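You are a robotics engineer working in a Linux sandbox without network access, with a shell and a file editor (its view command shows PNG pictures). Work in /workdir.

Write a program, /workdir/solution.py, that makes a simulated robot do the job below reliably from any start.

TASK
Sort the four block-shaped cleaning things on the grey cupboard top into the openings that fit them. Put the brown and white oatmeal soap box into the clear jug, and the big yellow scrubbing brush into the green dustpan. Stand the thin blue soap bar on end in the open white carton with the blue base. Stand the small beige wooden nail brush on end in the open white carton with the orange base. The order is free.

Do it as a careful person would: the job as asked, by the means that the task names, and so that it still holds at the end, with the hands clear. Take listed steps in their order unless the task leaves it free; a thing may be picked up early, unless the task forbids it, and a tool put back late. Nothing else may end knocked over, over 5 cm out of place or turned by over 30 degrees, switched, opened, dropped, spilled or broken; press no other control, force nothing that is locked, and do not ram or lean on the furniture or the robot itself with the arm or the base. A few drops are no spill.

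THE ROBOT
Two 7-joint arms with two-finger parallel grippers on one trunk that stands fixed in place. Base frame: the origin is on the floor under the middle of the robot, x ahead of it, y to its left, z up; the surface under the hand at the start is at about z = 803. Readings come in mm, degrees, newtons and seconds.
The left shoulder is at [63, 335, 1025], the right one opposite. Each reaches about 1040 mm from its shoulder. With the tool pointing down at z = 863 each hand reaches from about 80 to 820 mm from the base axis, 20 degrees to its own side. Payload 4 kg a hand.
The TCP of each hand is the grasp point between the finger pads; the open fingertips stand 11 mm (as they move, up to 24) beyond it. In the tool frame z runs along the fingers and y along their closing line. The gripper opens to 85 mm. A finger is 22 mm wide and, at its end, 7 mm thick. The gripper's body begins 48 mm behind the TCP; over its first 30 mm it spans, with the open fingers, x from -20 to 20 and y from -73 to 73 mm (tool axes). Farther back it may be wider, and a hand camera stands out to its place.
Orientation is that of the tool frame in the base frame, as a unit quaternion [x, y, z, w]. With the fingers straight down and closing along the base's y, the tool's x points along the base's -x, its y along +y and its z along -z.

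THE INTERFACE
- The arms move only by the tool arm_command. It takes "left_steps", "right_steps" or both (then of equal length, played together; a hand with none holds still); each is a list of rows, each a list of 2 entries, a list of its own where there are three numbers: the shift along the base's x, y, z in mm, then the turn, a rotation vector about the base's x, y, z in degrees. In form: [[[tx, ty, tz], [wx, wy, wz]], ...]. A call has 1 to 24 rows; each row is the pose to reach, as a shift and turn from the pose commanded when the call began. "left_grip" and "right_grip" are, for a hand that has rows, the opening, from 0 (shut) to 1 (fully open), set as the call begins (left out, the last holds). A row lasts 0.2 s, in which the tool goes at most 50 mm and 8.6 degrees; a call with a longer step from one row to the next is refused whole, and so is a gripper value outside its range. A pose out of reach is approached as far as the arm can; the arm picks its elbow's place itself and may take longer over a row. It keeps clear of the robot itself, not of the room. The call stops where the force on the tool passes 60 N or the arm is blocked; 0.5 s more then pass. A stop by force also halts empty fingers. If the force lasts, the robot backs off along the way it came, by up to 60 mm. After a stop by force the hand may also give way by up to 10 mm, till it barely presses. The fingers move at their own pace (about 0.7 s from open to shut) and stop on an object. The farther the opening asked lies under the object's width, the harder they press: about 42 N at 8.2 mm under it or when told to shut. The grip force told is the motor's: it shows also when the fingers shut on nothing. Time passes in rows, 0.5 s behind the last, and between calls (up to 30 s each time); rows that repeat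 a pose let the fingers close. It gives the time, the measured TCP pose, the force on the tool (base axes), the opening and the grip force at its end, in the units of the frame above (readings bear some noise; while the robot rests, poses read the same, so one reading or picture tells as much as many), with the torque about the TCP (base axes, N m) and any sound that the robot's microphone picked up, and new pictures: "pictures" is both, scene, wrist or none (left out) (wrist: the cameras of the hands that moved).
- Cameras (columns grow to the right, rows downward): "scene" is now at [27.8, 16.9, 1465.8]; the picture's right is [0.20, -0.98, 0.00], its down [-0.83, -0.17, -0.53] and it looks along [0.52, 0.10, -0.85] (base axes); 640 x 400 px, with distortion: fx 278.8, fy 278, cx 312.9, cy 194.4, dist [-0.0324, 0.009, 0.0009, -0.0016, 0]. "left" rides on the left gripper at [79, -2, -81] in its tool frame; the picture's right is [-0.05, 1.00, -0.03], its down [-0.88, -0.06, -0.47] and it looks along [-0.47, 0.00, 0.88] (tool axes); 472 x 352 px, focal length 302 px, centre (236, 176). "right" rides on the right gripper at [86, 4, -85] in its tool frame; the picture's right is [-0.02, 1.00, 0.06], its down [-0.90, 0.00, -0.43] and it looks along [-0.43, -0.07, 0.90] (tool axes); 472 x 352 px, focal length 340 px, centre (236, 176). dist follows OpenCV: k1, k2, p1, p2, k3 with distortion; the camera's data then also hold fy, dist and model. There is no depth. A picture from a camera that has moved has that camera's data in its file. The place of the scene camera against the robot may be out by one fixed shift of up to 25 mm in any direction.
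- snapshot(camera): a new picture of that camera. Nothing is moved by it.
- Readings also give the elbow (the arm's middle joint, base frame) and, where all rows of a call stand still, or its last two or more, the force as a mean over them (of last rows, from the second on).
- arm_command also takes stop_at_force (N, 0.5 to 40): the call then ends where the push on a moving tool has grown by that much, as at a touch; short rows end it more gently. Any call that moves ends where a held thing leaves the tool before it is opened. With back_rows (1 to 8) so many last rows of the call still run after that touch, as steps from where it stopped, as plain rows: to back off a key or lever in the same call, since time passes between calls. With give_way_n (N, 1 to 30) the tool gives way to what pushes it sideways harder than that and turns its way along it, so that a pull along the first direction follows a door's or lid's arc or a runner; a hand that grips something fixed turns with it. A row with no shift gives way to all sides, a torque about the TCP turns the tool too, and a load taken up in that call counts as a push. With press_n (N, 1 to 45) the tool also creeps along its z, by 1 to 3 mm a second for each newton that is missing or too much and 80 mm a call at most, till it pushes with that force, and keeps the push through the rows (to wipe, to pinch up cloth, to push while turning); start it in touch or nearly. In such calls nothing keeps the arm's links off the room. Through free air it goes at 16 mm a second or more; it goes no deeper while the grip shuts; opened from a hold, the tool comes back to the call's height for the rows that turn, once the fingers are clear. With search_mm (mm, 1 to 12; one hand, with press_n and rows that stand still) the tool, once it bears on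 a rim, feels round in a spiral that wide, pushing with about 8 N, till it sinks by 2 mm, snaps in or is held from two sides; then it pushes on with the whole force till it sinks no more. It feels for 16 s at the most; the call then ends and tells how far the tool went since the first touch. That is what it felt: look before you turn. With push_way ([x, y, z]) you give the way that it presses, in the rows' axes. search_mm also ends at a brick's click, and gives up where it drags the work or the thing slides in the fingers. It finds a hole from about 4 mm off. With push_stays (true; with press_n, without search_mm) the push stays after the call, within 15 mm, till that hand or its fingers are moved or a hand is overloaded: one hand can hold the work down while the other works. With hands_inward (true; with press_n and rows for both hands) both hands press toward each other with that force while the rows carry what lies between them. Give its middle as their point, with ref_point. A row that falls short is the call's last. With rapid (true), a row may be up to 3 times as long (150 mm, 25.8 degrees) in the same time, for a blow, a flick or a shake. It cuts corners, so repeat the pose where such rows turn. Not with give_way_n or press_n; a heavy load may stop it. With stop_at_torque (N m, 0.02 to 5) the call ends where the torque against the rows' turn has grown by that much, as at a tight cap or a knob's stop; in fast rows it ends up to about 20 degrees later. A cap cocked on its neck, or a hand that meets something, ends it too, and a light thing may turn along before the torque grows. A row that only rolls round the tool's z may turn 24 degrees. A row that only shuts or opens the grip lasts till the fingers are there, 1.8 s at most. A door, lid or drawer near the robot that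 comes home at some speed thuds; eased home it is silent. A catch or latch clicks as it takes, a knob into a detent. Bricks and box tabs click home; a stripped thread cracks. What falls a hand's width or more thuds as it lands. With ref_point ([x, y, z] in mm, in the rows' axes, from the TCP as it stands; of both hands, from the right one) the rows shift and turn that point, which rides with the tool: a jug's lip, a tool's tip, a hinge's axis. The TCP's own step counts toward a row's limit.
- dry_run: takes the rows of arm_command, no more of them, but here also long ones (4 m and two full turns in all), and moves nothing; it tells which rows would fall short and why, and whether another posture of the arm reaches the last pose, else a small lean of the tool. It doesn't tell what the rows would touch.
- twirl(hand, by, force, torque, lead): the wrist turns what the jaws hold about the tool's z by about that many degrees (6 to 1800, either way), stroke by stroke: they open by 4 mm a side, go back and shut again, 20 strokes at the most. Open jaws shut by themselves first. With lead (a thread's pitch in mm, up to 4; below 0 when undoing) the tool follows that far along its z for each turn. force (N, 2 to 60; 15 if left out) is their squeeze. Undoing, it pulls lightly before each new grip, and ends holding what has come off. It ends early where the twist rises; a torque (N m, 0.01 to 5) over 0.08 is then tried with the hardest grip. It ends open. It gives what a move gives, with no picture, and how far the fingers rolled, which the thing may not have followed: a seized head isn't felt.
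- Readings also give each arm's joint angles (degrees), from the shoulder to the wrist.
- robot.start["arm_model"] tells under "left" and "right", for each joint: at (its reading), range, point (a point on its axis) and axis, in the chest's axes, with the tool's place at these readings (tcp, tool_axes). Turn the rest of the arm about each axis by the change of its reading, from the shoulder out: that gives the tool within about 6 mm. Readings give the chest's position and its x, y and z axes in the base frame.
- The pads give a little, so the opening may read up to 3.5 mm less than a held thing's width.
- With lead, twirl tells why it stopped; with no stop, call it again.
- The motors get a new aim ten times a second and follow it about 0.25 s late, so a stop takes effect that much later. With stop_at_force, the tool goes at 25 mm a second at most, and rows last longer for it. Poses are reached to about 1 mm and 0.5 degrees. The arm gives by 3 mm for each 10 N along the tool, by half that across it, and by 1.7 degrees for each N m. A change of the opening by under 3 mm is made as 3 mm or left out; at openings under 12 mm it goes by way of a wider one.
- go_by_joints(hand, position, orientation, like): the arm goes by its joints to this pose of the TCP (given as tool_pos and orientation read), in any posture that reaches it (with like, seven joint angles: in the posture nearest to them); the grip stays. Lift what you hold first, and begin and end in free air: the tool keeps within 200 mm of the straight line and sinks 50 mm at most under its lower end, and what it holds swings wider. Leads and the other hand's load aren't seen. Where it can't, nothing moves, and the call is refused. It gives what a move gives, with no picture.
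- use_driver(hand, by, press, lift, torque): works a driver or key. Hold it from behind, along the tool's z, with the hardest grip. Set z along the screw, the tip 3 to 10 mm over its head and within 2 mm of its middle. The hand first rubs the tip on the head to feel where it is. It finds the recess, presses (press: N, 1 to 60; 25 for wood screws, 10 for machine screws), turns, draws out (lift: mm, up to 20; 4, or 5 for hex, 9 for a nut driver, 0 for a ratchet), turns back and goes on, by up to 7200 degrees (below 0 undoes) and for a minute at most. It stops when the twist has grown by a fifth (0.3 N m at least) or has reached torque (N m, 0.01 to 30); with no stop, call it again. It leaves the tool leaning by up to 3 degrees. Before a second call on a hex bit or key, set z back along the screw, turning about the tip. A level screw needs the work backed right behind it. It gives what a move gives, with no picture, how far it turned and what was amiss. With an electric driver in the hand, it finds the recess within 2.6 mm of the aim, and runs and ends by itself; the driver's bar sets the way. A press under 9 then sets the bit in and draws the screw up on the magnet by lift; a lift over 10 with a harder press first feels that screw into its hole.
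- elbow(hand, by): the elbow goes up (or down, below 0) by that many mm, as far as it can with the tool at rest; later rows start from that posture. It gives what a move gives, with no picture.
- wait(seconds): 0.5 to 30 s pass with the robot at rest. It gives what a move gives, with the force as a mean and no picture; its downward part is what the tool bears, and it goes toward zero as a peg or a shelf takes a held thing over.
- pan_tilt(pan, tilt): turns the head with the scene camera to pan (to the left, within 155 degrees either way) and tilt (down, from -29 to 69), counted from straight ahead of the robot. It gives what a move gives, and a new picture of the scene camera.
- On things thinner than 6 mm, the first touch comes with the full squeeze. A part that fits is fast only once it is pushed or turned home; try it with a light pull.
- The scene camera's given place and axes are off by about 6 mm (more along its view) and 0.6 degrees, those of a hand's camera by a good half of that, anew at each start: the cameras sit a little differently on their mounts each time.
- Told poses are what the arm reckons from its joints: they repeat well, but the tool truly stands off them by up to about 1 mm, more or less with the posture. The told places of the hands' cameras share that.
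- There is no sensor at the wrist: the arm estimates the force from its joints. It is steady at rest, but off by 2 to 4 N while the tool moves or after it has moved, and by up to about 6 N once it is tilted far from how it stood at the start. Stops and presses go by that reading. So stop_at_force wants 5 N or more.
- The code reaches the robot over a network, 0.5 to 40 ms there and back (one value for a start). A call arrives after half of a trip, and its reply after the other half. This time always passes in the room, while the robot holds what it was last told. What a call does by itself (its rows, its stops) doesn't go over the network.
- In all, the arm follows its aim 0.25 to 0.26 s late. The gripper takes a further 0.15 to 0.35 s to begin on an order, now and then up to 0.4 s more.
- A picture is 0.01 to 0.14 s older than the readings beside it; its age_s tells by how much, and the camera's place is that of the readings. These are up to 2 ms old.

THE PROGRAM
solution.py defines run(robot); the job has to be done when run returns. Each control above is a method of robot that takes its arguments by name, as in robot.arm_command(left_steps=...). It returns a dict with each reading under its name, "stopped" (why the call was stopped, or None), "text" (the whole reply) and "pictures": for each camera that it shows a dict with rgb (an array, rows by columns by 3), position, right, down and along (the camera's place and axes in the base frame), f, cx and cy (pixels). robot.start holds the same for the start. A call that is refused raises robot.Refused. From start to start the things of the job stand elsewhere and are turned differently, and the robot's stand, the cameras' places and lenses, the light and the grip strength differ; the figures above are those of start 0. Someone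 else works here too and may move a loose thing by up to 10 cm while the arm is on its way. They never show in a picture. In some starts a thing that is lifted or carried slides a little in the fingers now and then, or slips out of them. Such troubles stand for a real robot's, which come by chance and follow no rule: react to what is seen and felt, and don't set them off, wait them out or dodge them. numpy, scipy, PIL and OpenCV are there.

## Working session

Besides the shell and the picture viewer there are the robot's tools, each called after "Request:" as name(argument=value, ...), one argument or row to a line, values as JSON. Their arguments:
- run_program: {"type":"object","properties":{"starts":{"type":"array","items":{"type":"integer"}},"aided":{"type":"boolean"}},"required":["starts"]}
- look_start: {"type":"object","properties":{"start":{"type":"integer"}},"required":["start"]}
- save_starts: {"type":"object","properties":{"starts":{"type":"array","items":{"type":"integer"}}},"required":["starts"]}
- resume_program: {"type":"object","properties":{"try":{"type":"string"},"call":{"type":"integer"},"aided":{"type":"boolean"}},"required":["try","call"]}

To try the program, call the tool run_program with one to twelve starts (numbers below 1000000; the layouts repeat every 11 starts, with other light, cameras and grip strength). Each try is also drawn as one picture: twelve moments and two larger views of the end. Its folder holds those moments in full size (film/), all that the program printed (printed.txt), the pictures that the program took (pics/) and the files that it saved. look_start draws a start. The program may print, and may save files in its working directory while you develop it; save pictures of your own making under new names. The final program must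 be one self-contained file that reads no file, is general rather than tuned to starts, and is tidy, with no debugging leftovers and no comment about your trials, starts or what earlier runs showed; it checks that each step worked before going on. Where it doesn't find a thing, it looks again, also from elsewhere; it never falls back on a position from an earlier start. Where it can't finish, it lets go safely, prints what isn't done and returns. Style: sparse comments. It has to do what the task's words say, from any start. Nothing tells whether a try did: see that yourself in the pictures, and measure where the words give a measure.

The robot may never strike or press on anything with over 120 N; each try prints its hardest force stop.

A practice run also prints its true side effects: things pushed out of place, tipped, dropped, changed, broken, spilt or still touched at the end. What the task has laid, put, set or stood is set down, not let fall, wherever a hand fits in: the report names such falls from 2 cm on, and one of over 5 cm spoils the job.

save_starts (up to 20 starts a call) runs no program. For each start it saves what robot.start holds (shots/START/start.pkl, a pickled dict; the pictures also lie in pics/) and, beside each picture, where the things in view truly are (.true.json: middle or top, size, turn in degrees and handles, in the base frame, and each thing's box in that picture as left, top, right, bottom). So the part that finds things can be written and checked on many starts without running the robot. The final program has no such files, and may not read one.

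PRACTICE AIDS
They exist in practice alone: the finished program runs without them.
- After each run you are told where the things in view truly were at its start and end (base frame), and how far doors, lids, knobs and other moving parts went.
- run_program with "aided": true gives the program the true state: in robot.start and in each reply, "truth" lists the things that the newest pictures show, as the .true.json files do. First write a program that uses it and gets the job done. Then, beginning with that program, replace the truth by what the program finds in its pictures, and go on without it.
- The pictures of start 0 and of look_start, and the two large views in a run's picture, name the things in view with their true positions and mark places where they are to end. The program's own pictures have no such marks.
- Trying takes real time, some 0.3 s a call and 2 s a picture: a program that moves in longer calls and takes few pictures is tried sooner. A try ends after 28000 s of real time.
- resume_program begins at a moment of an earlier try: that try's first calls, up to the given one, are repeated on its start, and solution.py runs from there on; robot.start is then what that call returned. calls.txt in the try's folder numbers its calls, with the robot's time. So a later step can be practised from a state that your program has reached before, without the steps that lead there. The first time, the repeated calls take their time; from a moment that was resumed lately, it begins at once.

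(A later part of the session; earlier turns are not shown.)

```bash
cd /workdir && cat src/f_watch.py src/h_job.py
```

```text
# ---------------------------------------------------------------- keeping track

class Watcher(Rig):
    """Keeps the places of the things up to date."""

    # Pictures of a tour: the point looked at (cupboard frame, y to the hand's side), distance, yaw, tilt.
    TOUR = ((0, 130, 440, 25, -10), (0, 210, 420, 90, -15), (0, 10, 350, 130, 20),
            (-30, 160, 400, 180, 20), (-10, 70, 400, 260, -15))
    # How a load may have moved in the fingers: across and along them, and turned between the pads.
    SLIDES = np.r_[grid(range(-36, 37, 12), (-10, 0, 10, 20), [0]), grid((-12, 0, 12), (0, 10), (-40, -18, 18, 40))]

    def __init__(self, robot):
        super().__init__(robot)
        self.calibrated = False
        self.done = set()
        self.doubted = []

    def set_cupboard(self, cupboard):
        self.cupboard = cupboard
        self.fixtures[1:] = [Thing(ROOM, cupboard.pose)]

    def face_cupboard(self):
        for pan in (5, -12, 22):
            self.call("pan_tilt", pan=pan, tilt=54)
            cupboard = find_cupboard(self.look(), shift(480, 0, 803), [0])
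            if cupboard.score > SEEN:
                return self.set_cupboard(cupboard)
        raise Trouble("the cupboard is not in view")

    def peek(self, arm, options, scene=False):
        """Pictures from the cheapest of these poses that is safe; none if there is no such pose."""
        def risk(pose):
            room = clearance(arm.skin(pose, OPEN), self.surroundings())
            return arm.strain(pose) + tightness(room - (12 if self.calibrated else 24))

        choice = cheapest(options, risk)[1]
        if not choice:
            return []
        self.travel(arm, choice[0], None if arm.load else OPEN)
        return self.look(arm, scene=scene)

    def peek_into(self, arm, target):
        poses = [(abs(tilt - 18) / 4 + distance / 60, arm.vantage(downward(yaw, tilt), target, distance))
                 for yaw in range(0, 360, 30) for tilt in (18, 8, -4) for distance in (220, 280, 340)]
        return self.peek(arm, [(cost + gap(arm.pose, pose)[1] / 90, pose) for cost, pose in poses], scene=True)

    def tour(self, outward, twist):
        views = self.look()
        for arm in self.arms:
            for x, y, distance, yaw, tilt in self.TOUR:
                target = self.cupboard.world((x, arm.side * (y + outward) - 40, 0))
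                pose = arm.vantage(downward(arm.side * (yaw + twist), tilt), target, distance)
                inward = unit((arm.shoulder - target) * (1, 1, 0))
                views += self.peek(arm, [((pull + abs(rise)) / 30, shift(*inward * pull + UP * rise) @ pose)
                                         for pull in (0, 40, 80, 140) for rise in (0, -40, 40, 90)])
            self.park(arm)
        return views

    def survey(self, *wanted):
        """Looks over the whole cupboard, from ever new sides while a wanted thing is missing."""
        self.unsure = True
        for arm in sorted(self.arms, key=lambda each: each.load is not None):
            self.park(arm)
        if not self.cupboard:
            self.face_cupboard()
        views = []
        for outward, twist in ((0, 0), (110, 30), (-70, -20)):
            views += self.tour(outward, twist)
            if not self.calibrated:
                if not calibrate(views, self.cupboard.pose, self.mounts):
                    continue
                self.set_cupboard(find_cupboard(views, self.cupboard.pose, (-14, 0, 14)))
                self.calibrated = True
            self.take_stock(views)
            if self.knows(*wanted):
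                break
        if not self.calibrated:
            raise Trouble("the cameras could not be calibrated")
        self.unsure = False

    def in_hand(self, name):
        return next((arm for arm in self.arms if arm.load and arm.load.shape is SHAPES[name]), None)

    def loads(self):
        return [arm.held() for arm in self.arms if arm.load]

    def knows(self, *names):
        return all(name in self.things or name in self.done or self.in_hand(name) for name in names)

    def take_stock(self, views):
        sightings = {name: fit(thing, views, self.besides(name)) for name, thing in self.things.items()}
        self.things = {name: thing for name, thing in sightings.items()
                       if thing.score > SURE and thing.strays(self.things[name]) < 8}
        for name in SHAPES:
            if name not in self.things and not self.in_hand(name):
                thing = find(name, views, self.cupboard.pose, self.besides())
                if thing.score > (SURE if name in self.done else FOUND if name in GOALS else SEEN):
                    self.things = {key: other for key, other in self.things.items() if not other.overlaps(thing)}
                    self.things[name] = thing
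        for name, goal in GOALS.items():
            if name in self.things and goal in self.things:
                if not self.things[goal].contains(self.things[name]):
                    self.done.discard(name)
                elif goal in NARROW:
                    self.done.add(name)

    def recheck(self, views, name):
        """Updates a thing from close by, and makes sure that it and its neighbours are still in place."""
        before, held = self.things[name], self.loads()
        sighting = fit(before, views, self.besides(name) + held)
        if sighting.score < SEEN or gap(sighting.pose, before.pose)[0] > 12 or sighting.strays(before) > 25:
            raise Trouble(f"the {name} does not show where it was")
        self.things[name] = sighting
        for other, thing in self.things.items():
            if other == name or other in self.done or gap(thing.pose, sighting.pose)[0] > 260:
                continue
            seen = fit(thing, views, self.besides(other) + held, NUDGED, reaches=(5, 3, 2))
            if seen.support > 50 and seen.score < GONE and self.doubted.count(other) < 2:
                self.doubted.append(other)
                raise Trouble(f"the {other} does not show where it was")

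    def has_moved(self, views, name):
        """Like recheck, but takes up the new place of a thing that plainly stands nearby."""
        try:
            self.recheck(views, name)
            return False
        except Trouble:
            sighting = find(name, views, self.cupboard.pose, self.besides(name) + self.loads())
            if sighting.score < FOUND or not 10 < gap(sighting.pose, self.things[name].pose)[0] < 130:
                raise
            self.things[name] = sighting
            return True

    def measure(self, arm, views):
        """Finds how the load sits in the fingers; returns how far that is from what was thought."""
        before, pads = arm.held(), arm.pose @ shift(z=12)
        square = shift(z=-12) @ squared(arm.load).pose
        starts = [pads @ shift(x, 0, z) @ turn(y=angle) @ square for x, z, angle in self.SLIDES]
        sighting = max((fit(before.moved(pose), views, (), IN_GRIP, pads, (14, 9, 6, 4, 3, 2)) for pose in starts),
                       key=lambda thing: thing.score - thing.strays(before) / 500)
        if sighting.score < GONE:
            return np.inf
        arm.load = sighting.moved(inverse(arm.pose) @ sighting.pose)
        return arm.held().strays(before)

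    def meeting_place(self):
        """A point low above the cupboard, away from its edge and the openings, with room for both hands."""
        spots = grid(np.arange(-110, 41, 25), np.arange(-240, 241, 30), (85, 115, 145, 180, 220))
        costs = spots[:, 2] + np.maximum(0, -30 - spots[:, 0])
        spots = self.cupboard.world(spots)
        costs += np.linalg.norm((spots[:, :2] - (420, 0)) * (0.6, 0.3), axis=1)
        for name in {JUG, BLUE, ORANGE} & self.things.keys():
            costs += np.maximum(0, 150 - np.linalg.norm((spots - self.things[name].position)[:, :2], axis=1))
        tools = [arm.slanted @ shift(z=-20) for arm in self.arms]
        points = np.concatenate([hand_at(tool, 60).skin for tool in tools] + [55 * BALL])

        def crowding(spot):
            strain = sum(arm.strain(shift(*spot) @ tool) for arm, tool in zip(self.arms, tools))
            return min(1000, 20 * (strain + tightness(clearance(points + spot, self.surroundings()) - 14)))

        return cheapest(zip(costs, spots), crowding)[1][0]

    def inspect(self, arm):
        """Shows the load's flat side to the other hand's camera and measures it."""
        viewer, spot = self.other(arm), self.meeting_place()
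        self.travel(arm, placed(arm.slanted, spot - apply(arm.slanted, arm.load.position)))
        poses = [viewer.vantage(viewer.slanted @ turn(z=-roll * viewer.side), spot, 240) for roll in (90, 45, 0)]
        views = self.peek(viewer, [(gap(viewer.pose, pose)[1] / 45, pose) for pose in poses])
        own = self.look(arm)
        moved = self.measure(arm, views + own) if views else np.inf
        if np.isinf(moved):
            raise Trouble("it cannot be made out in the fingers")
        arm.load_view = own[0]
        return moved


# ---------------------------------------------------------------- the job

class Sorter(Planner):
    """Carries out the steps, and checks each of them."""

    def __init__(self, robot):
        super().__init__(robot)
        self.misses = 0

    def close_on(self, arm, thing):
        """Shuts the fingers on a thing; returns it as a load, or None if they have not got it."""
        load = squared(thing.moved(inverse(arm.pose) @ thing.pose))
        self.grip(arm, span(load) - 10)
        arm.load_view, self.misses = None, 0
        return load if -5.5 < arm.width - span(load) < 6 else None

    def drag(self, name, arm, pose, way):
        """Presses the shut fingers on a thing and slides it to where they fit around it."""
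        print(f"{name}: sliding it into the open")
        self.park(self.other(arm))
        self.travel(arm, pose @ shift(z=-APPROACH), 0)
        self.recheck(self.look(arm), name)
        try:
            if self.feel(arm, pose @ shift(z=-2), 8) > 12:
                raise Trouble("the fingers do not get down to it")
            self.play(arm, [arm.pose] * 4 + line(arm.pose, shift(*way) @ arm.pose, 5), press_n=9, push_way=[0, 0, -1])
        finally:
            self.withdraw(arm, -pose[:3, 2] * (APPROACH + (inverse(pose) @ arm.pose)[2, 3] - way @ pose[:3, 2]))
        self.survey(name)

    def pick(self, name, arm, grip, width):
        self.park(self.other(arm))
        above = self.things[name].pose @ grip @ shift(z=-APPROACH)
        self.travel(arm, above, width)
        try:
            for back in (60, 0):
                self.recheck(self.look(arm), name)
                if np.isinf(self.reaching(arm, name, grip, width - 2)):
                    return
                short = self.feel(arm, self.things[name].pose @ grip @ shift(z=-back), 8)
                if short > 4:
                    raise Trouble(f"the hand stopped {short:.0f} mm short of it")
            arm.load = self.close_on(arm, self.things[name])
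            if not arm.load:
                closed_at = arm.width
                self.grip(arm, width)
                raise Trouble(f"the fingers closed to {closed_at:.0f} mm, which is not its width")
            del self.things[name]
        finally:
            self.withdraw(arm, -above[:3, 2] * (70 if arm.load else gap(arm.pose, above)[0]))

    def hand_over(self, giver, pose, grip):
        taker = self.other(giver)
        width = span(giver.load.moved(inverse(grip))) + 20
        offer = pose @ inverse(giver.load.pose)
        if hand_at(taker.pose, taker.width).clearance(giver.skin(offer, giver.width)) < 35:
            self.park(taker)
        self.travel(giver, offer)
        self.travel(taker, pose @ grip @ shift(z=-100), width)
        moved = self.measure(giver, self.look(giver, taker))
        if np.isinf(moved):
            self.withdraw(taker, -60 * taker.pose[:3, 2])
            self.inspect(giver)
        if moved > 20 or not any(np.allclose(grip, choice) for choice in passable(giver.load, grip)):
            return
        target = giver.held().pose @ grip
        self.travel(taker, target @ shift(z=-50))
        load = self.feel(taker, target, 8) < 4 and self.close_on(taker, giver.held())
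        if not load:
            self.grip(taker, width)
            self.withdraw(taker, -100 * target[:3, 2])
            self.inspect(giver)
            return
        opening = span(giver.load) + 18
        taker.load, giver.load = load, None
        self.grip(giver, opening)
        self.withdraw(giver, -110 * giver.pose[:3, 2])
        self.inspect(taker)

    def let_go(self, arm, thing, goal):
        """Opens the fingers on a load that is to stand like this; tells whether it has left them."""
        held, width, arm.load = arm.load, span(arm.load), None
        self.grip(arm, width + (3.5 if goal in (BLUE, JUG) else 12))
        if goal in NARROW:
            # Shut again, the fingers cannot wedge in the opening, and they show that they are empty.
            lowest = hand_at(arm.pose, width).corners[:, 2].min()
            self.withdraw(arm, UP * max(0, thing.corners[:, 2].max() + 6 - lowest))
            arm.load = self.close_on(arm, held.moved(arm.pose @ held.pose))
        return not arm.load

    def lower(self, arm, name, goal, pose):
        """Lowers the load from above this pose and lets go; tells whether it is down."""
        stations = self.lowering(arm, arm.load, pose, name, goal)[1]
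        aside = apply(turn(z=144 * self.misses), (3.5 * (self.misses > 0), 0, 0))
        above, entry, end = (shift(*aside) @ station for station in stations)
        thing = arm.load.moved(pose)
        try:
            if self.feel(arm, shift(z=-4) @ above, 8) > 4 or self.feel(arm, entry, 6) > 4:
                return False
            if goal in NARROW:
                self.recheck(self.look(arm), goal)
            self.feel(arm, end, 6)
            if gap(arm.pose, end)[0] > 5 and gap(arm.held().pose, pose)[0] > 14:
                return False
            if not any(self.let_go(arm, thing, goal) for _ in range(2)):
                return False
            if goal not in CARTONS:
                self.things[name] = thing
            return True
        finally:
            self.play(arm, line(arm.pose, entry, 8) * int(arm.pose[2, 3] < entry[2, 3]))
            self.play(arm, line(arm.pose, above, 12))

    def hover(self, arm, name, goal, pose):
        self.park(self.other(arm))
        self.travel(arm, self.lowering(arm, arm.load, pose, name, goal)[1][0])

    def stow(self, arm, name, spot):
        goal = GOALS[name]
        try:
            self.hover(arm, name, goal, self.things[goal].pose @ spot)
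            views = self.look(arm)
            if goal == PAN:
                self.measure(arm, views)
            elif arm.has_slid(views[0]):
                if self.inspect(arm) < 2.5:
                    arm.load_view = views[0]
                return
            moved = self.has_moved(views, goal)
            pose = self.things[goal].pose @ spot
            if moved or np.isinf(self.lowering(arm, arm.load, pose, name, goal)[0]):
                return
            down = self.lower(arm, name, goal, pose)
        finally:
            # What leaves the hand over a narrow opening counts as inside until it is seen elsewhere.
            if goal in NARROW and not arm.load and self.things[goal].opens_under(arm.pose[:3, 3]):
                self.done.add(name)
        if down:
            self.done.add(name)
            self.check_stowed(arm, name)
        else:
            print(f"{name}: it did not go into the {goal}")
            self.misses += self.inspect(arm) < 3

    def check_stowed(self, arm, name):
        goal = GOALS[name]
        views = self.peek_into(arm, self.things.get(name, self.things[goal]).position * (1, 1, 0)
                               + UP * (self.cupboard.position[2] + 120))
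        if views:
            self.recheck(views, goal)
            if name in self.things:
                self.recheck(views, name)

    def set_down(self, name):
        arm = self.in_hand(name)
        if not arm:
            return
        choice = self.plan_set_down(arm, name)[1]
        if not choice:
            raise Trouble("there is no free place to set it down")
        self.hover(arm, name, None, *choice)
        if not self.lower(arm, name, None, *choice):
            raise Trouble("it could not be set down")

    def pass_on(self, arm, name):
        cost, spot = self.plan_stow(arm, arm.load, name)
        meeting = self.plan_hand_over(arm, name, cost)
        if meeting:
            self.hand_over(arm, *meeting)
        elif spot:
            self.stow(arm, name, *spot)
        else:
            self.set_down(name)

    def sort(self, name):
        for _ in range(20):
            if name in self.done or not self.knows(name, GOALS[name]):
                return
            if self.in_hand(name):
                self.pass_on(self.in_hand(name), name)
            elif plan := self.plan_pick(name):
                self.pick(name, *plan)
            elif plan := self.plan_drag(name):
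                self.drag(name, *plan)
            else:
                raise Trouble("there is no room for the fingers around it")
        raise Trouble("it keeps needing a new grip")

    def abandon(self, arm):
        """The last resort for a load: straight down until it touches."""
        start = arm.pose
        self.feel(arm, shift(z=self.cupboard.position[2] - start[2, 3]) @ start, 6)
        opening, arm.load = span(arm.load) + 12, None
        self.grip(arm, opening)
        self.play(arm, line(arm.pose, start, 12))

    def attempt(self, subject, step, *arguments):
        try:
            step(*arguments)
        except Trouble as trouble:
            print(f"{subject}: {trouble}")
            self.unsure = True

    def deal_with(self, name):
        for step in (self.sort,) * 4 + (self.set_down,) * 2:
            if self.unsure and name not in self.done:
                self.attempt("survey", self.survey, name, GOALS[name])
            if not self.unsure and name not in self.done:
                self.attempt(name, step, name)
        if self.in_hand(name):
            self.attempt(name, self.abandon, self.in_hand(name))

    def work(self):
        self.attempt("survey", self.survey, *SHAPES)
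        for _ in range(4):
            for name in GOALS:
                self.deal_with(name)
            self.attempt("survey", self.survey, *SHAPES)
            if len(self.done) == len(GOALS) and not self.unsure:
                break


def run(robot):
    sorter = Sorter(robot)
    sorter.work()
    for name, goal in GOALS.items():
        print(f"The {name} is in the {goal}." if name in sorter.done else f"NOT DONE: the {name} is not in the {goal}.")
```

```bash
cd /workdir && cat lg sm dev/log.py dev/ed.py build.py; ls runs | tail -20; ./lg 022_start43 200 470 a | cut -c1-220 | grep -v right | head -120
```

```text
#!/bin/bash
# lg dir from to [all]
awk -v a=${2:-0} -v b=${3:-99999} '$1>=a && $1<=b' /workdir/runs/$1/log.txt | sed -E 's/(left|right) joints allow.*//; s/  */ /g; s/stop_at_force/saf/; s/the force on the tool changed by as much as was asked.*/touch/' | if [ -z "$4" ]; then grep -v -E '^ ?[0-9.]+ \. ' ; else cat; fi | uniq | cut -c1-${W:-190}
#!/bin/bash
# summary of runs: sm 015
for d in $(ls -d /workdir/runs/$1_* | sort -V); do echo "== $(basename $d) $(grep -E "FINAL" $d/log.txt | sed -E 's/.*check_stowed [a-z]* (....).*FINAL/\1/; s/  */ /g; s/tilt //' | tr '\n' ';')"; grep -E "TROUBLE|let_go.*False|has_moved.*True|Error|measure.* moved ([6-9]|[0-9][0-9])\." $d/log.txt | sed -E 's/  */ /g' | cut -c1-110 | uniq -w 7 | head -12; done
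import pickle, traceback, time
_run = run
def run(robot):
    f = open('log.txt', 'w'); shots = []; S = {'t': 0, 'truth': None, 'depth': 0, 'all': robot.start.get('truth')}
    np.set_printoptions(precision=1, suppress=True, linewidth=220)
    def L(*a): print(f"{S['t']:6.1f}", *a, file=f, flush=True)
    TN = {PAN: 'dustpan', JUG: 'measuring jug', BLUE: 'light bulb box', ORANGE: 'light bulb box'}
    def nm(th): return next((n for n, s in SHAPES.items() if s is th.shape), '?')
    def err(th, R=np.eye(3)):
        n = nm(th); c = th.world({JUG: (14, 0, 72.5), BLUE: (0, 0, 59), ORANGE: (0, 0, 59), PAN: (0, 0, 32)}.get(n, (0, 0, 0)))
        T = [t for v in shots[::-1] if v['t'] == shots[-1]['t'] for t in v['truth'] or [] if t['name'] == TN.get(n, n)]
        if not T: return ''
        t = min(T, key=lambda t: np.linalg.norm(c - t['centre']))
        return f"err{(c - t['centre']) @ R} tilt {t['tilt']}/{np.degrees(np.arccos(np.clip(th.pose[2, 2], -1, 1))):.0f}"
    call = Rig.call
    def _call(s, control, **a):
        def spy(**k):
            r = getattr(robot, control)(**k); S['t'] = r['t']
            h = a.get('hand') or next((h for h in SIDE if h + '_steps' in a), None)
            if h: L('  .', control[:5], h[0], len(a.get(h + '_steps', [])), {k: round(v, 2) for k, v in a.items() if isinstance(v, (int, float))}, np.round(r[h + '_tool_pos']), 'w', r[h + '_grip_width'], 'F', np.round(r[h + '_contact_force']), 'q', np.round(r[h + '_joint angles']).astype(int), ('STOP ' + r['stopped']) if r['stopped'] else '', *[f'{k}={v}' for k, v in r.items() if not k.startswith(('left', 'right', 'chest', 'head')) and k not in ('t', 'text', 'pictures', 'stopped', 'truth')])
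            return r
        class R: Refused = robot.Refused
        setattr(R, control, spy); s.robot = R
        try: return call(s, control, **a)
        finally: s.robot = robot
    Rig.call = _call
    def _picture(s, camera):
        r = robot.snapshot(camera=camera); p = dict(r['pictures'][camera])
        shots.append(dict(p, cam=camera, truth=r.get('truth'), t=S['t'], tag=f"{camera} {S['t']}")); return p
    Rig.picture = _picture
    look = Rig.look
    def _look(s, *a, **k):
        V = look(s, *a, **k)
        for i, v in enumerate(V):
            v.n = len(shots) - len(V) + i
            shots[v.n].update(parts=[p.astype('f4') for p in v.robot_parts], things={n: (t.pose, t.scale) for n, t in s.things.items()}, held={nm(a.load): (a.held().pose, a.load.scale) for a in s.arms if a.load}, arms={a.hand: (a.pose, a.width) for a in s.arms})
        S['s'] = s
        return V
    Rig.look = _look
    def wrap(name, after=None):
        g = getattr(Sorter, name)
        def w(s, *a, **k):
            tag = ' '.join(x.hand if isinstance(x, Arm) else x if isinstance(x, str) else f'v{x[0].n}-{x[-1].n}' if isinstance(x, list) and x and isinstance(x[0], View) else '' for x in a)
            if not after: L(name, tag)
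            try: r = g(s, *a, **k)
            except Trouble as e: L('TROUBLE in', name, tag, e); raise
            if after: L(name, tag, after(s, r, *a))
            return r
        setattr(Sorter, name, w)
    for n in ('pick', 'drag', 'hand_over', 'stow', 'set_down', 'survey', 'inspect', 'lower'): wrap(n)
    G = globals(); fit0 = fit; fits = []
    def _fit(th, *a, **k):
        r = fit0(th, *a, **k); fits.append((nm(r)[:6], r.score, r.support, r.strays(th))); return r
    G['fit'] = _fit
    rc = Sorter.recheck
    def _rc(s, views, name, *a, **k):
        fits.clear()
        try: return rc(s, views, name, *a, **k)
        finally: L('recheck', name, f'v{views[0].n}', err(s.things[name]) if name in s.things else '', ' | '.join(f'{n} {sc:.2f} n{su} d{d:.1f}' for n, sc, su, d in fits))
    Sorter.recheck = _rc
    wrap('measure', lambda s, r, arm, *a: f'moved {r:.1f} score {fit0(arm.held(), a[0], (), IN_GRIP, arm.pose @ shift(z=12), (2,)).score:.2f} at {arm.load.position} {err(arm.held(), arm.pose[:3, :3])}')
    wrap('take_stock', lambda s, r, *a: ' | '.join(f'{n[:6]} {t.score:.2f} {np.round(t.position)}' + (f' sc{t.scale:.2f}' if t.scale != 1 else '') + (f' tilt{np.degrees(np.arccos(t.pose[2, 2])):.0f}' if t.pose[2, 2] < .9999 else '') for n, t in s.things.items()))
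    wrap('plan_pick', lambda s, r, n: r and f'{r[0].hand} lean/roll {np.degrees(np.arcsin((s.things[n].pose @ r[1])[2, :2]))} at {r[1][:3, 3]} w {r[2]:.0f} cost {s.reaching(r[0], n, *r[1:]):.1f}')
    wrap('has_moved', lambda s, r, *a: r)
    wrap('let_go', lambda s, r, *a: r)
    def final(s, r, arm, n):
        T = [t for t in shots[-2]['truth'] or [] if t['name'] == n]; g = s.things[GOALS[n]]
        return 'FINAL ' + (f"{g.local(T[0]['centre'])} tilt {T[0]['tilt']}" if T else '')
    wrap('check_stowed', final)
    try: _run(robot)
    except Exception: L(traceback.format_exc()); print(traceback.format_exc()[-600:])
    finally:
        s = S['s']; pickle.dump(shots, open('shots.pkl', 'wb')); pickle.dump(({c: m.__dict__ for c, m in s.mounts.items()}, s.cupboard and s.cupboard.pose), open('state.pkl', 'wb'))
def sub(f,a,b):
    f='/workdir/'+f;s=open(f).read();assert s.count(a)==1,(f,a,s.count(a));open(f,'w').write(s.replace(a,b))
def between(f,a,z,b):
    f='/workdir/'+f;s=open(f).read();assert s.count(a)==1,(f,a,s.count(a));i=s.index(a);j=s.index(z,i+1) if z else len(s);open(f,'w').write(s[:i]+b+s[j:])
import glob,sys
parts=[open(f).read().strip('\n') for f in sorted(glob.glob('/workdir/src/*.py'))]+[open('/workdir/dev/'+f+'.py').read().strip('\n') for f in sys.argv[1:]]
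open('/workdir/solution.py','w').write('\n\n\n'.join(parts)+'\n')
018_start38
018_start39
018_start40
018_start41
018_start42
018_start43
018_start44
019_start16
019_start36
019_start41
019_start43
019_start45
019_start46
019_start47
019_start48
019_start49
019_start50
020_start49
021_start41
022_start43
 203.2 . arm_c l 14 {'saf': 8} [395. 304. 828.] w 41.0 F [ 0. -1. -1.] q [ -7 32 16 123 -47 49 23] 
 204.3 . arm_c l 1 {'left_grip': 0.11} [394. 304. 828.] w 18.7 F [ 0. -1. -1.] q [ -7 32 16 123 -47 49 23] 
 206.2 . arm_c l 7 {} [396. 337. 891.] w 18.7 F [-1. 0. -2.] q [ -8 25 20 117 -38 60 16] 
 206.2 stow left scrubbing brush 
 208.4 . arm_c l 8 {} [487. 273. 957.] w 18.7 F [ 1. -1. -3.] q [ 26 36 43 85 -28 86 -57] 
 209.4 measure left v18-19 moved 13.3 score 0.49 at [23.2 36. 9.4] err[ 0.9 2.1 -0. ] tilt 71/73
 209.4 recheck dustpan v18 err[ 2.1 -0.3 -0.7] tilt 0/0 dustpa 0.71 n235 d0.9 | soap b 0.63 n58 d0.5 | jug 0.49 n120 d0.3
 209.4 has_moved v18-19 dustpan False
 209.4 lower left scrubbing brush dustpan 
 211.9 . arm_c l 3 {'saf': 8} [486. 274. 955.] w 18.7 F [ 0. -1. -2.] q [ 28 31 44 91 -30 78 -58] 
 214.4 . arm_c l 10 {'saf': 6} [486. 273. 910.] w 18.7 F [-0. -1. -2.] q [ 27 35 42 95 -33 72 -55] 
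 217.9 . arm_c l 15 {'saf': 6} [487. 273. 847.] w 18.7 F [-1. -1. 2.] q [ 25 40 40 100 -38 64 -49] 
 219.5 . arm_c l 1 {'left_grip': 0.36} [487. 273. 847.] w 31.2 F [ 0. -1. -1.] q [ 25 40 40 100 -38 64 -49] 
 219.5 let_go left dustpan True
 221.8 . arm_c l 9 {} [485. 273. 909.] w 31.2 F [ 0. -1. -2.] q [ 27 35 42 95 -33 73 -55] 
 223.5 . arm_c l 6 {} [487. 274. 958.] w 31.2 F [ 1. -1. -1.] q [ 27 31 43 90 -30 79 -58] 
 225.4 . arm_c l 7 {} [ 512. 220. 1030.] w 31.2 F [ 1. -2. -1.] q [ 56 34 56 78 -10 83 -93] 
 226.8 . arm_c l 1 {'left_grip': 1.0} [ 512. 220. 1030.] w 85.0 F [ 1. -2. -1.] q [ 56 34 56 78 -10 83 -93] 
 227.8 recheck dustpan v20 err[ 1.6 -0.9 -0.7] tilt 0/0 dustpa 0.67 n482 d1.3 | soap b 0.69 n98 d1.4 | jug 0.49 n148 d0.3
 227.8 recheck scrubbing brush v20 err[12.3 -0.3 7.4] tilt 106/78 scrubb 0.22 n279 d12.0
 227.8 TROUBLE in check_stowed left scrubbing brush the scrubbing brush does not show where it was
 227.8 TROUBLE in stow left scrubbing brush the scrubbing brush does not show where it was
 227.8 survey soap box jug
 232.2 . arm_c l 18 {} [ 300. 561. 1180.] w 85.0 F [-1. -1. -2.] q [ 61 -14 87 81 14 100 68] 
 237.5 . arm_c l 18 {} [ 476. 116. 1126.] w 85.0 F [ 0. -1. -1.] q [ 68 21 54 74 -10 86 139] 
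 241.1 . arm_c l 10 {} [ 567. 144. 1101.] w 85.0 F [-0. -2. -1.] q [ 49 46 64 44 -26 108 87] 
 244.5 . arm_c l 9 {} [ 504. 124. 1037.] w 85.0 F [-0. -0. 0.] q [ 70 26 75 97 -44 68 66] 
 247.6 . arm_c l 8 {} [ 431. 218. 1088.] w 85.0 F [ 1. -1. -1.] q [101 32 120 107 -36 71 24] 
 249.8 . elbow l 0 {'by': 67.06} [ 431. 218. 1086.] w 85.0 F [-1. 0. -1.] q [136 9 126 107 -5 58 -9] 
 253.9 . arm_c l 13 {} [ 537. 209. 1083.] w 85.0 F [-1. 0. -2.] q [156 -31 133 70 7 86 -99] 
 258.9 . arm_c l 17 {} [ 300. 560. 1180.] w 85.0 F [ 0. -1. -2.] q [ 66 -22 79 80 23 103 57] 
 264.2 . arm_c r 20 {} [ 435. -18. 1104.] w 85.0 F [0. 1. 3.] q [ 18 28 -49 69 31 91 93] 
 267.8 . arm_c r 10 {} [ 558. -27. 1035.] w 85.0 F [0. 2. 0.] q [ 30 51 -27 35 32 108 47] 
 271.9 . arm_c r 9 {} [ 527. -14. 1036.] w 85.0 F [2. 1. 2.] q [ 9 26 -33 83 12 56 8] 
 275.1 . arm_c r 8 {} [ 465. -137. 1085.] w 85.0 F [0. 1. 2.] q [ 15 8 -20 95 15 62 -39] 
 279.2 . arm_c r 13 {} [ 538. -161. 1059.] w 85.0 F [-1. 0. 3.] q [ 7 27 -5 71 -12 82 -91] 
 284.3 . arm_c r 17 {} [ 300. -561. 1180.] w 85.0 F [1. 1. 2.] q [-51 3 -7 79 0 98 84] 
 284.3 take_stock v22-32 dustpa 0.65 [564. 278. 792.] | blue c 0.57 [ 505. -175. 792.] | orange 0.64 [ 378. -169. 792.] | blue s 0.58 [ 497. -266. 797.] | nail b 0.75 [501. -81. 809.] | soap
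 284.3 plan_pick soap box left lean/roll [0. 0.] at [0. 0. 4.1] w 80 cost 0.0
 284.3 pick soap box left 
 301.2 . arm_c l 1 {'left_grip': 0.94} [ 300. 560. 1180.] w 80.3 F [-0. 0. -3.] q [ 66 -22 79 80 23 103 57] 
 305.7 . arm_c l 20 {} [457. 51. 979.] w 80.3 F [-1. -1. -2.] q [174 -46 104 85 45 83 100] 
 306.7 . elbow l 0 {'by': 79.1} [457. 51. 979.] w 80.3 F [-0. -0. -2.] q [175 -42 110 85 40 80 103] 
 307.7 recheck soap box v33 err[ 1.5 -0.6 -0.7] tilt 0/0 soap b 0.57 n288 d1.1 | dustpa 0.75 n265 d1.6 | blue c 0.69 n55 d0.7 | orange 0.70 n68 d0.4 | nail b 0.85 n127 d1.1 | jug 0.45 n140 d
 313.0 . arm_c l 23 {'saf': 8} [457. 51. 873.] w 80.3 F [-0. -1. -1.] q [176 -53 111 95 52 70 93] 
 314.0 recheck soap box v35 err[ 1.3 -0.2 -0.7] tilt 0/0 soap b 0.43 n326 d0.7 | dustpa 0.78 n177 d1.1 | blue c 0.68 n55 d0.7 | orange 0.69 n68 d0.4 | nail b 0.80 n62 d1.0 | jug 0.10 n4 d0.1
 317.3 . arm_c l 13 {'saf': 8} [457. 52. 814.] w 80.3 F [ 1. -2. -2.] q [175 -61 110 98 63 69 87] 
 318.6 . arm_c l 1 {'left_grip': 0.61} [457. 52. 814.] w 62.0 F [ 1. -1. -1.] q [175 -61 110 98 63 69 87] 
 320.5 . arm_c l 7 {} [457. 52. 884.] w 62.0 F [ 0. -1. -3.] q [174 -56 104 94 56 76 91] 
 320.5 hand_over left 
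 326.6 . arm_c l 24 {} [459. 33. 924.] w 62.0 F [ 0. -0. -4.] q [158 -39 123 108 4 34 -29] 
 329.7 . arm_c l 13 {} [460. 26. 880.] w 62.0 F [-0. -0. -2.] q [156 -47 130 114 -25 24 -60] 
 331.5 . elbow l 0 {'by': 50.85} [460. 26. 880.] w 62.0 F [-0. -0. -1.] q [169 -39 151 113 -52 34 -36] 
 337.9 . arm_c r 19 {} [441. -79. 980.] w 54.2 F [0. 0. 1.] q [-18 26 -30 111 -44 49 21] 
 338.9 measure left v37-39 moved 2.5 score 0.47 at [-0.2 0.2 5.5] err[-1. 1. 1.9] tilt 45/45
 341.0 . arm_c r 3 {} [439. -44. 944.] w 54.2 F [1. 0. 3.] q [-13 30 -32 114 -48 39 23] 
 343.9 . arm_c r 12 {'saf': 8} [439. -9. 909.] w 53.8 F [-0. -1. 2.] q [ -8 35 -34 114 -52 30 26] 
 346.1 . arm_c l 1 {'left_grip': 0.94} [460. 25. 880.] w 80.0 F [-1. -0. -0.] q [169 -39 151 113 -52 34 -36] 
 348.8 . arm_c l 11 {} [460. 103. 958.] w 80.0 F [-1. -1. -1.] q [150 -31 140 111 -36 47 -49] 
 350.2 . arm_c l 4 {} [ 448. 115. 1001.] w 80.0 F [ 1. 0. -1.] q [147 -24 141 111 -38 54 -70] 
 351.3 . arm_c l 1 {'left_grip': 1.0} [ 448. 115. 1000.] w 85.0 F [ 1. 0. -1.] q [147 -24 141 110 -38 54 -70] 
 359.8 . arm_c l 20 {} [ 300. 560. 1180.] w 85.0 F [ 0. -1. -2.] q [103 -2 149 80 1 98 86] 
 365.7 . arm_c r 24 {} [ 578. 28. 1103.] w 33.5 F [1. 0. 1.] q [ 16 34 -36 58 20 73 93] 
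 368.6 . arm_c r 12 {} [ 657. 45. 1059.] w 33.5 F [ 1. 0. -0.] q [ 26 50 -34 36 37 85 143] 
 369.6 recheck jug v43 err[-1.1 -0.3 -1.2] tilt 0/0 jug 0.57 n284 d4.7 | dustpa 0.73 n205 d3.6 | nail b 0.69 n26 d0.3
 369.6 has_moved v43-44 jug False
 370.7 . arm_c r 2 {'saf': 8} [ 655. 46. 1055.] w 33.5 F [-1. -1. -1.] q [ 27 50 -33 37 38 84 140] 
 373.2 . arm_c r 10 {'saf': 6} [ 654. 46. 1010.] w 33.5 F [2. 0. 0.] q [ 25 50 -36 45 39 78 137] 
 374.2 recheck jug v45 err[-0.3 0.2 -1.2] tilt 0/0 jug 0.53 n308 d1.4 | dustpa 0.76 n177 d2.1 | nail b 0.69 n26 d0.3
 379.2 . arm_c r 22 {'saf': 6} [654. 46. 908.] w 33.5 F [ 0. -0. -0.] q [ 23 54 -33 57 42 64 130] 
 381.5 . arm_c r 2 {} [654. 46. 918.] w 37.8 F [1. 1. 2.] q [ 23 53 -33 56 42 65 130] 
 385.8 . arm_c r 13 {} [ 655. 46. 1012.] w 24.2 F [ 2. -1. 2.] q [ 25 50 -34 45 39 77 136] 
 387.3 . arm_c r 5 {} [ 654. 46. 1058.] w 24.2 F [0. 1. 2.] q [ 27 50 -34 35 38 86 141] 
 392.7 . arm_c r 24 {} [ 616. 57. 1032.] w 24.2 F [2. 0. 1.] q [ 40 50 -6 34 21 89 -35] 
 394.4 . arm_c r 6 {} [ 608. 59. 1028.] w 24.2 F [ 1. 1. -0.] q [ 43 51 0 33 17 90 -72] 
 396.9 recheck jug v47 err[ 0.8 -3.4 -1.2] tilt 0/0 jug 0.48 n515 d2.4 | dustpa 0.70 n306 d1.7 | blue c 0.64 n55 d0.7 | nail b 0.79 n90 d0.4
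 396.9 recheck soap box v47 err[-1.1 -2. -1.9] tilt 90/90 soap b 0.62 n113 d6.0 | dustpa 0.70 n306 d1.7 | nail b 0.79 n90 d0.4 | jug 0.50 n512 d0.6
 407.9 . arm_c r 24 {} [466. -54. 982.] w 54.2 F [3. 1. 0.] q [ 15 30 -41 88 33 70 81] 
 408.9 . arm_c r 2 {} [460. -59. 979.] w 54.2 F [2. 0. 2.] q [ 14 30 -43 89 34 69 87] 
 409.9 recheck nail brush v49 err[ 0.4 0.4 -0.7] tilt 0/0 nail b 0.83 n119 d1.2 | blue c 0.68 n178 d1.2 | orange 0.65 n172 d1.8 | blue s 0.76 n52 d0.1 | jug 0.40 n169 d1.7
 414.9 . arm_c r 22 {'saf': 8} [479. -68. 877.] w 54.2 F [ 3. -0. -0.] q [ 14 38 -39 97 43 56 80] 
 415.9 recheck nail brush v51 err[ 0.7 1.1 -0.7] tilt 0/0 nail b 0.78 n144 d0.8 | blue c 0.63 n102 d0.9 | orange 0.69 n83 d0.6 | blue s 0.79 n57 d0.5 | jug 0.43 n93 d1.6
 419.4 . arm_c r 14 {'saf': 8} [490. -73. 818.] w 54.2 F [2. 2. 0.] q [ 16 44 -34 99 48 50 76] 
 422.6 . arm_c r 7 {} [477. -66. 886.] w 35.5 F [1. 1. 1.] q [ 15 38 -39 96 42 58 81] 
 429.9 . arm_c r 24 {} [465. 11. 882.] w 35.5 F [ 0. -1. 2.] q [ 24 29 -13 111 -14 18 -40] 
 432.2 . arm_c r 9 {} [461. 38. 881.] w 35.5 F [2. 0. 1.] q [ 14 32 -24 114 -47 9 -64] 
 433.5 . arm_c l 1 {'left_grip': 0.64} [ 300. 560. 1180.] w 53.8 F [ 0. -1. -1.] q [103 -2 148 80 1 98 86] 
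 438.9 . arm_c l 24 {} [394. 285. 986.] w 53.8 F [-0. 1. 0.] q [115 -24 147 123 -42 65 -57] 
 441.2 . arm_c l 9 {} [426. 189. 918.] w 53.8 F [-1. 1. 2.] q [129 -50 152 130 -66 55 -82] 
 443.9 . arm_c l 3 {} [437. 142. 907.] w 53.8 F [-2. -0. 0.] q [136 -51 148 131 -75 48 -77] 
 446.8 . arm_c l 12 {'saf': 8} [448. 97. 891.] w 53.8 F [-2. 0. 1.] q [142 -55 146 131 -87 44 -68] 
 447.9 . arm_c l 1 {'left_grip': 0.28} [448. 97. 891.] w 34.7 F [-2. 1. 1.] q [142 -56 146 131 -87 44 -68] 
 451.9 . arm_c r 11 {} [436. -20. 971.] w 54.2 F [0. 2. 3.] q [ 11 15 -17 117 -42 27 -70] 
 451.9 inspect left
 457.4 . arm_c l 24 {} [461. 85. 950.] w 34.3 F [-1. 0. -0.] q [148 -34 134 112 -33 41 17] 
 458.5 . arm_c l 3 {} [461. 86. 910.] w 33.9 F [ 0. 0. -0.] q [149 -40 134 114 -32 34 20] 
 460.1 . arm_c r 5 {} [450. -49. 976.] w 54.2 F [1. 2. 0.] q [ -5 25 -19 109 -50 49 -67] 
 463.5 measure left v56-58 moved 7.8 score 0.66 at [-4.4 0.9 52.8] err[-1.1 1.2 2.4] tilt 135/135
 463.5 stow left nail brush 
```

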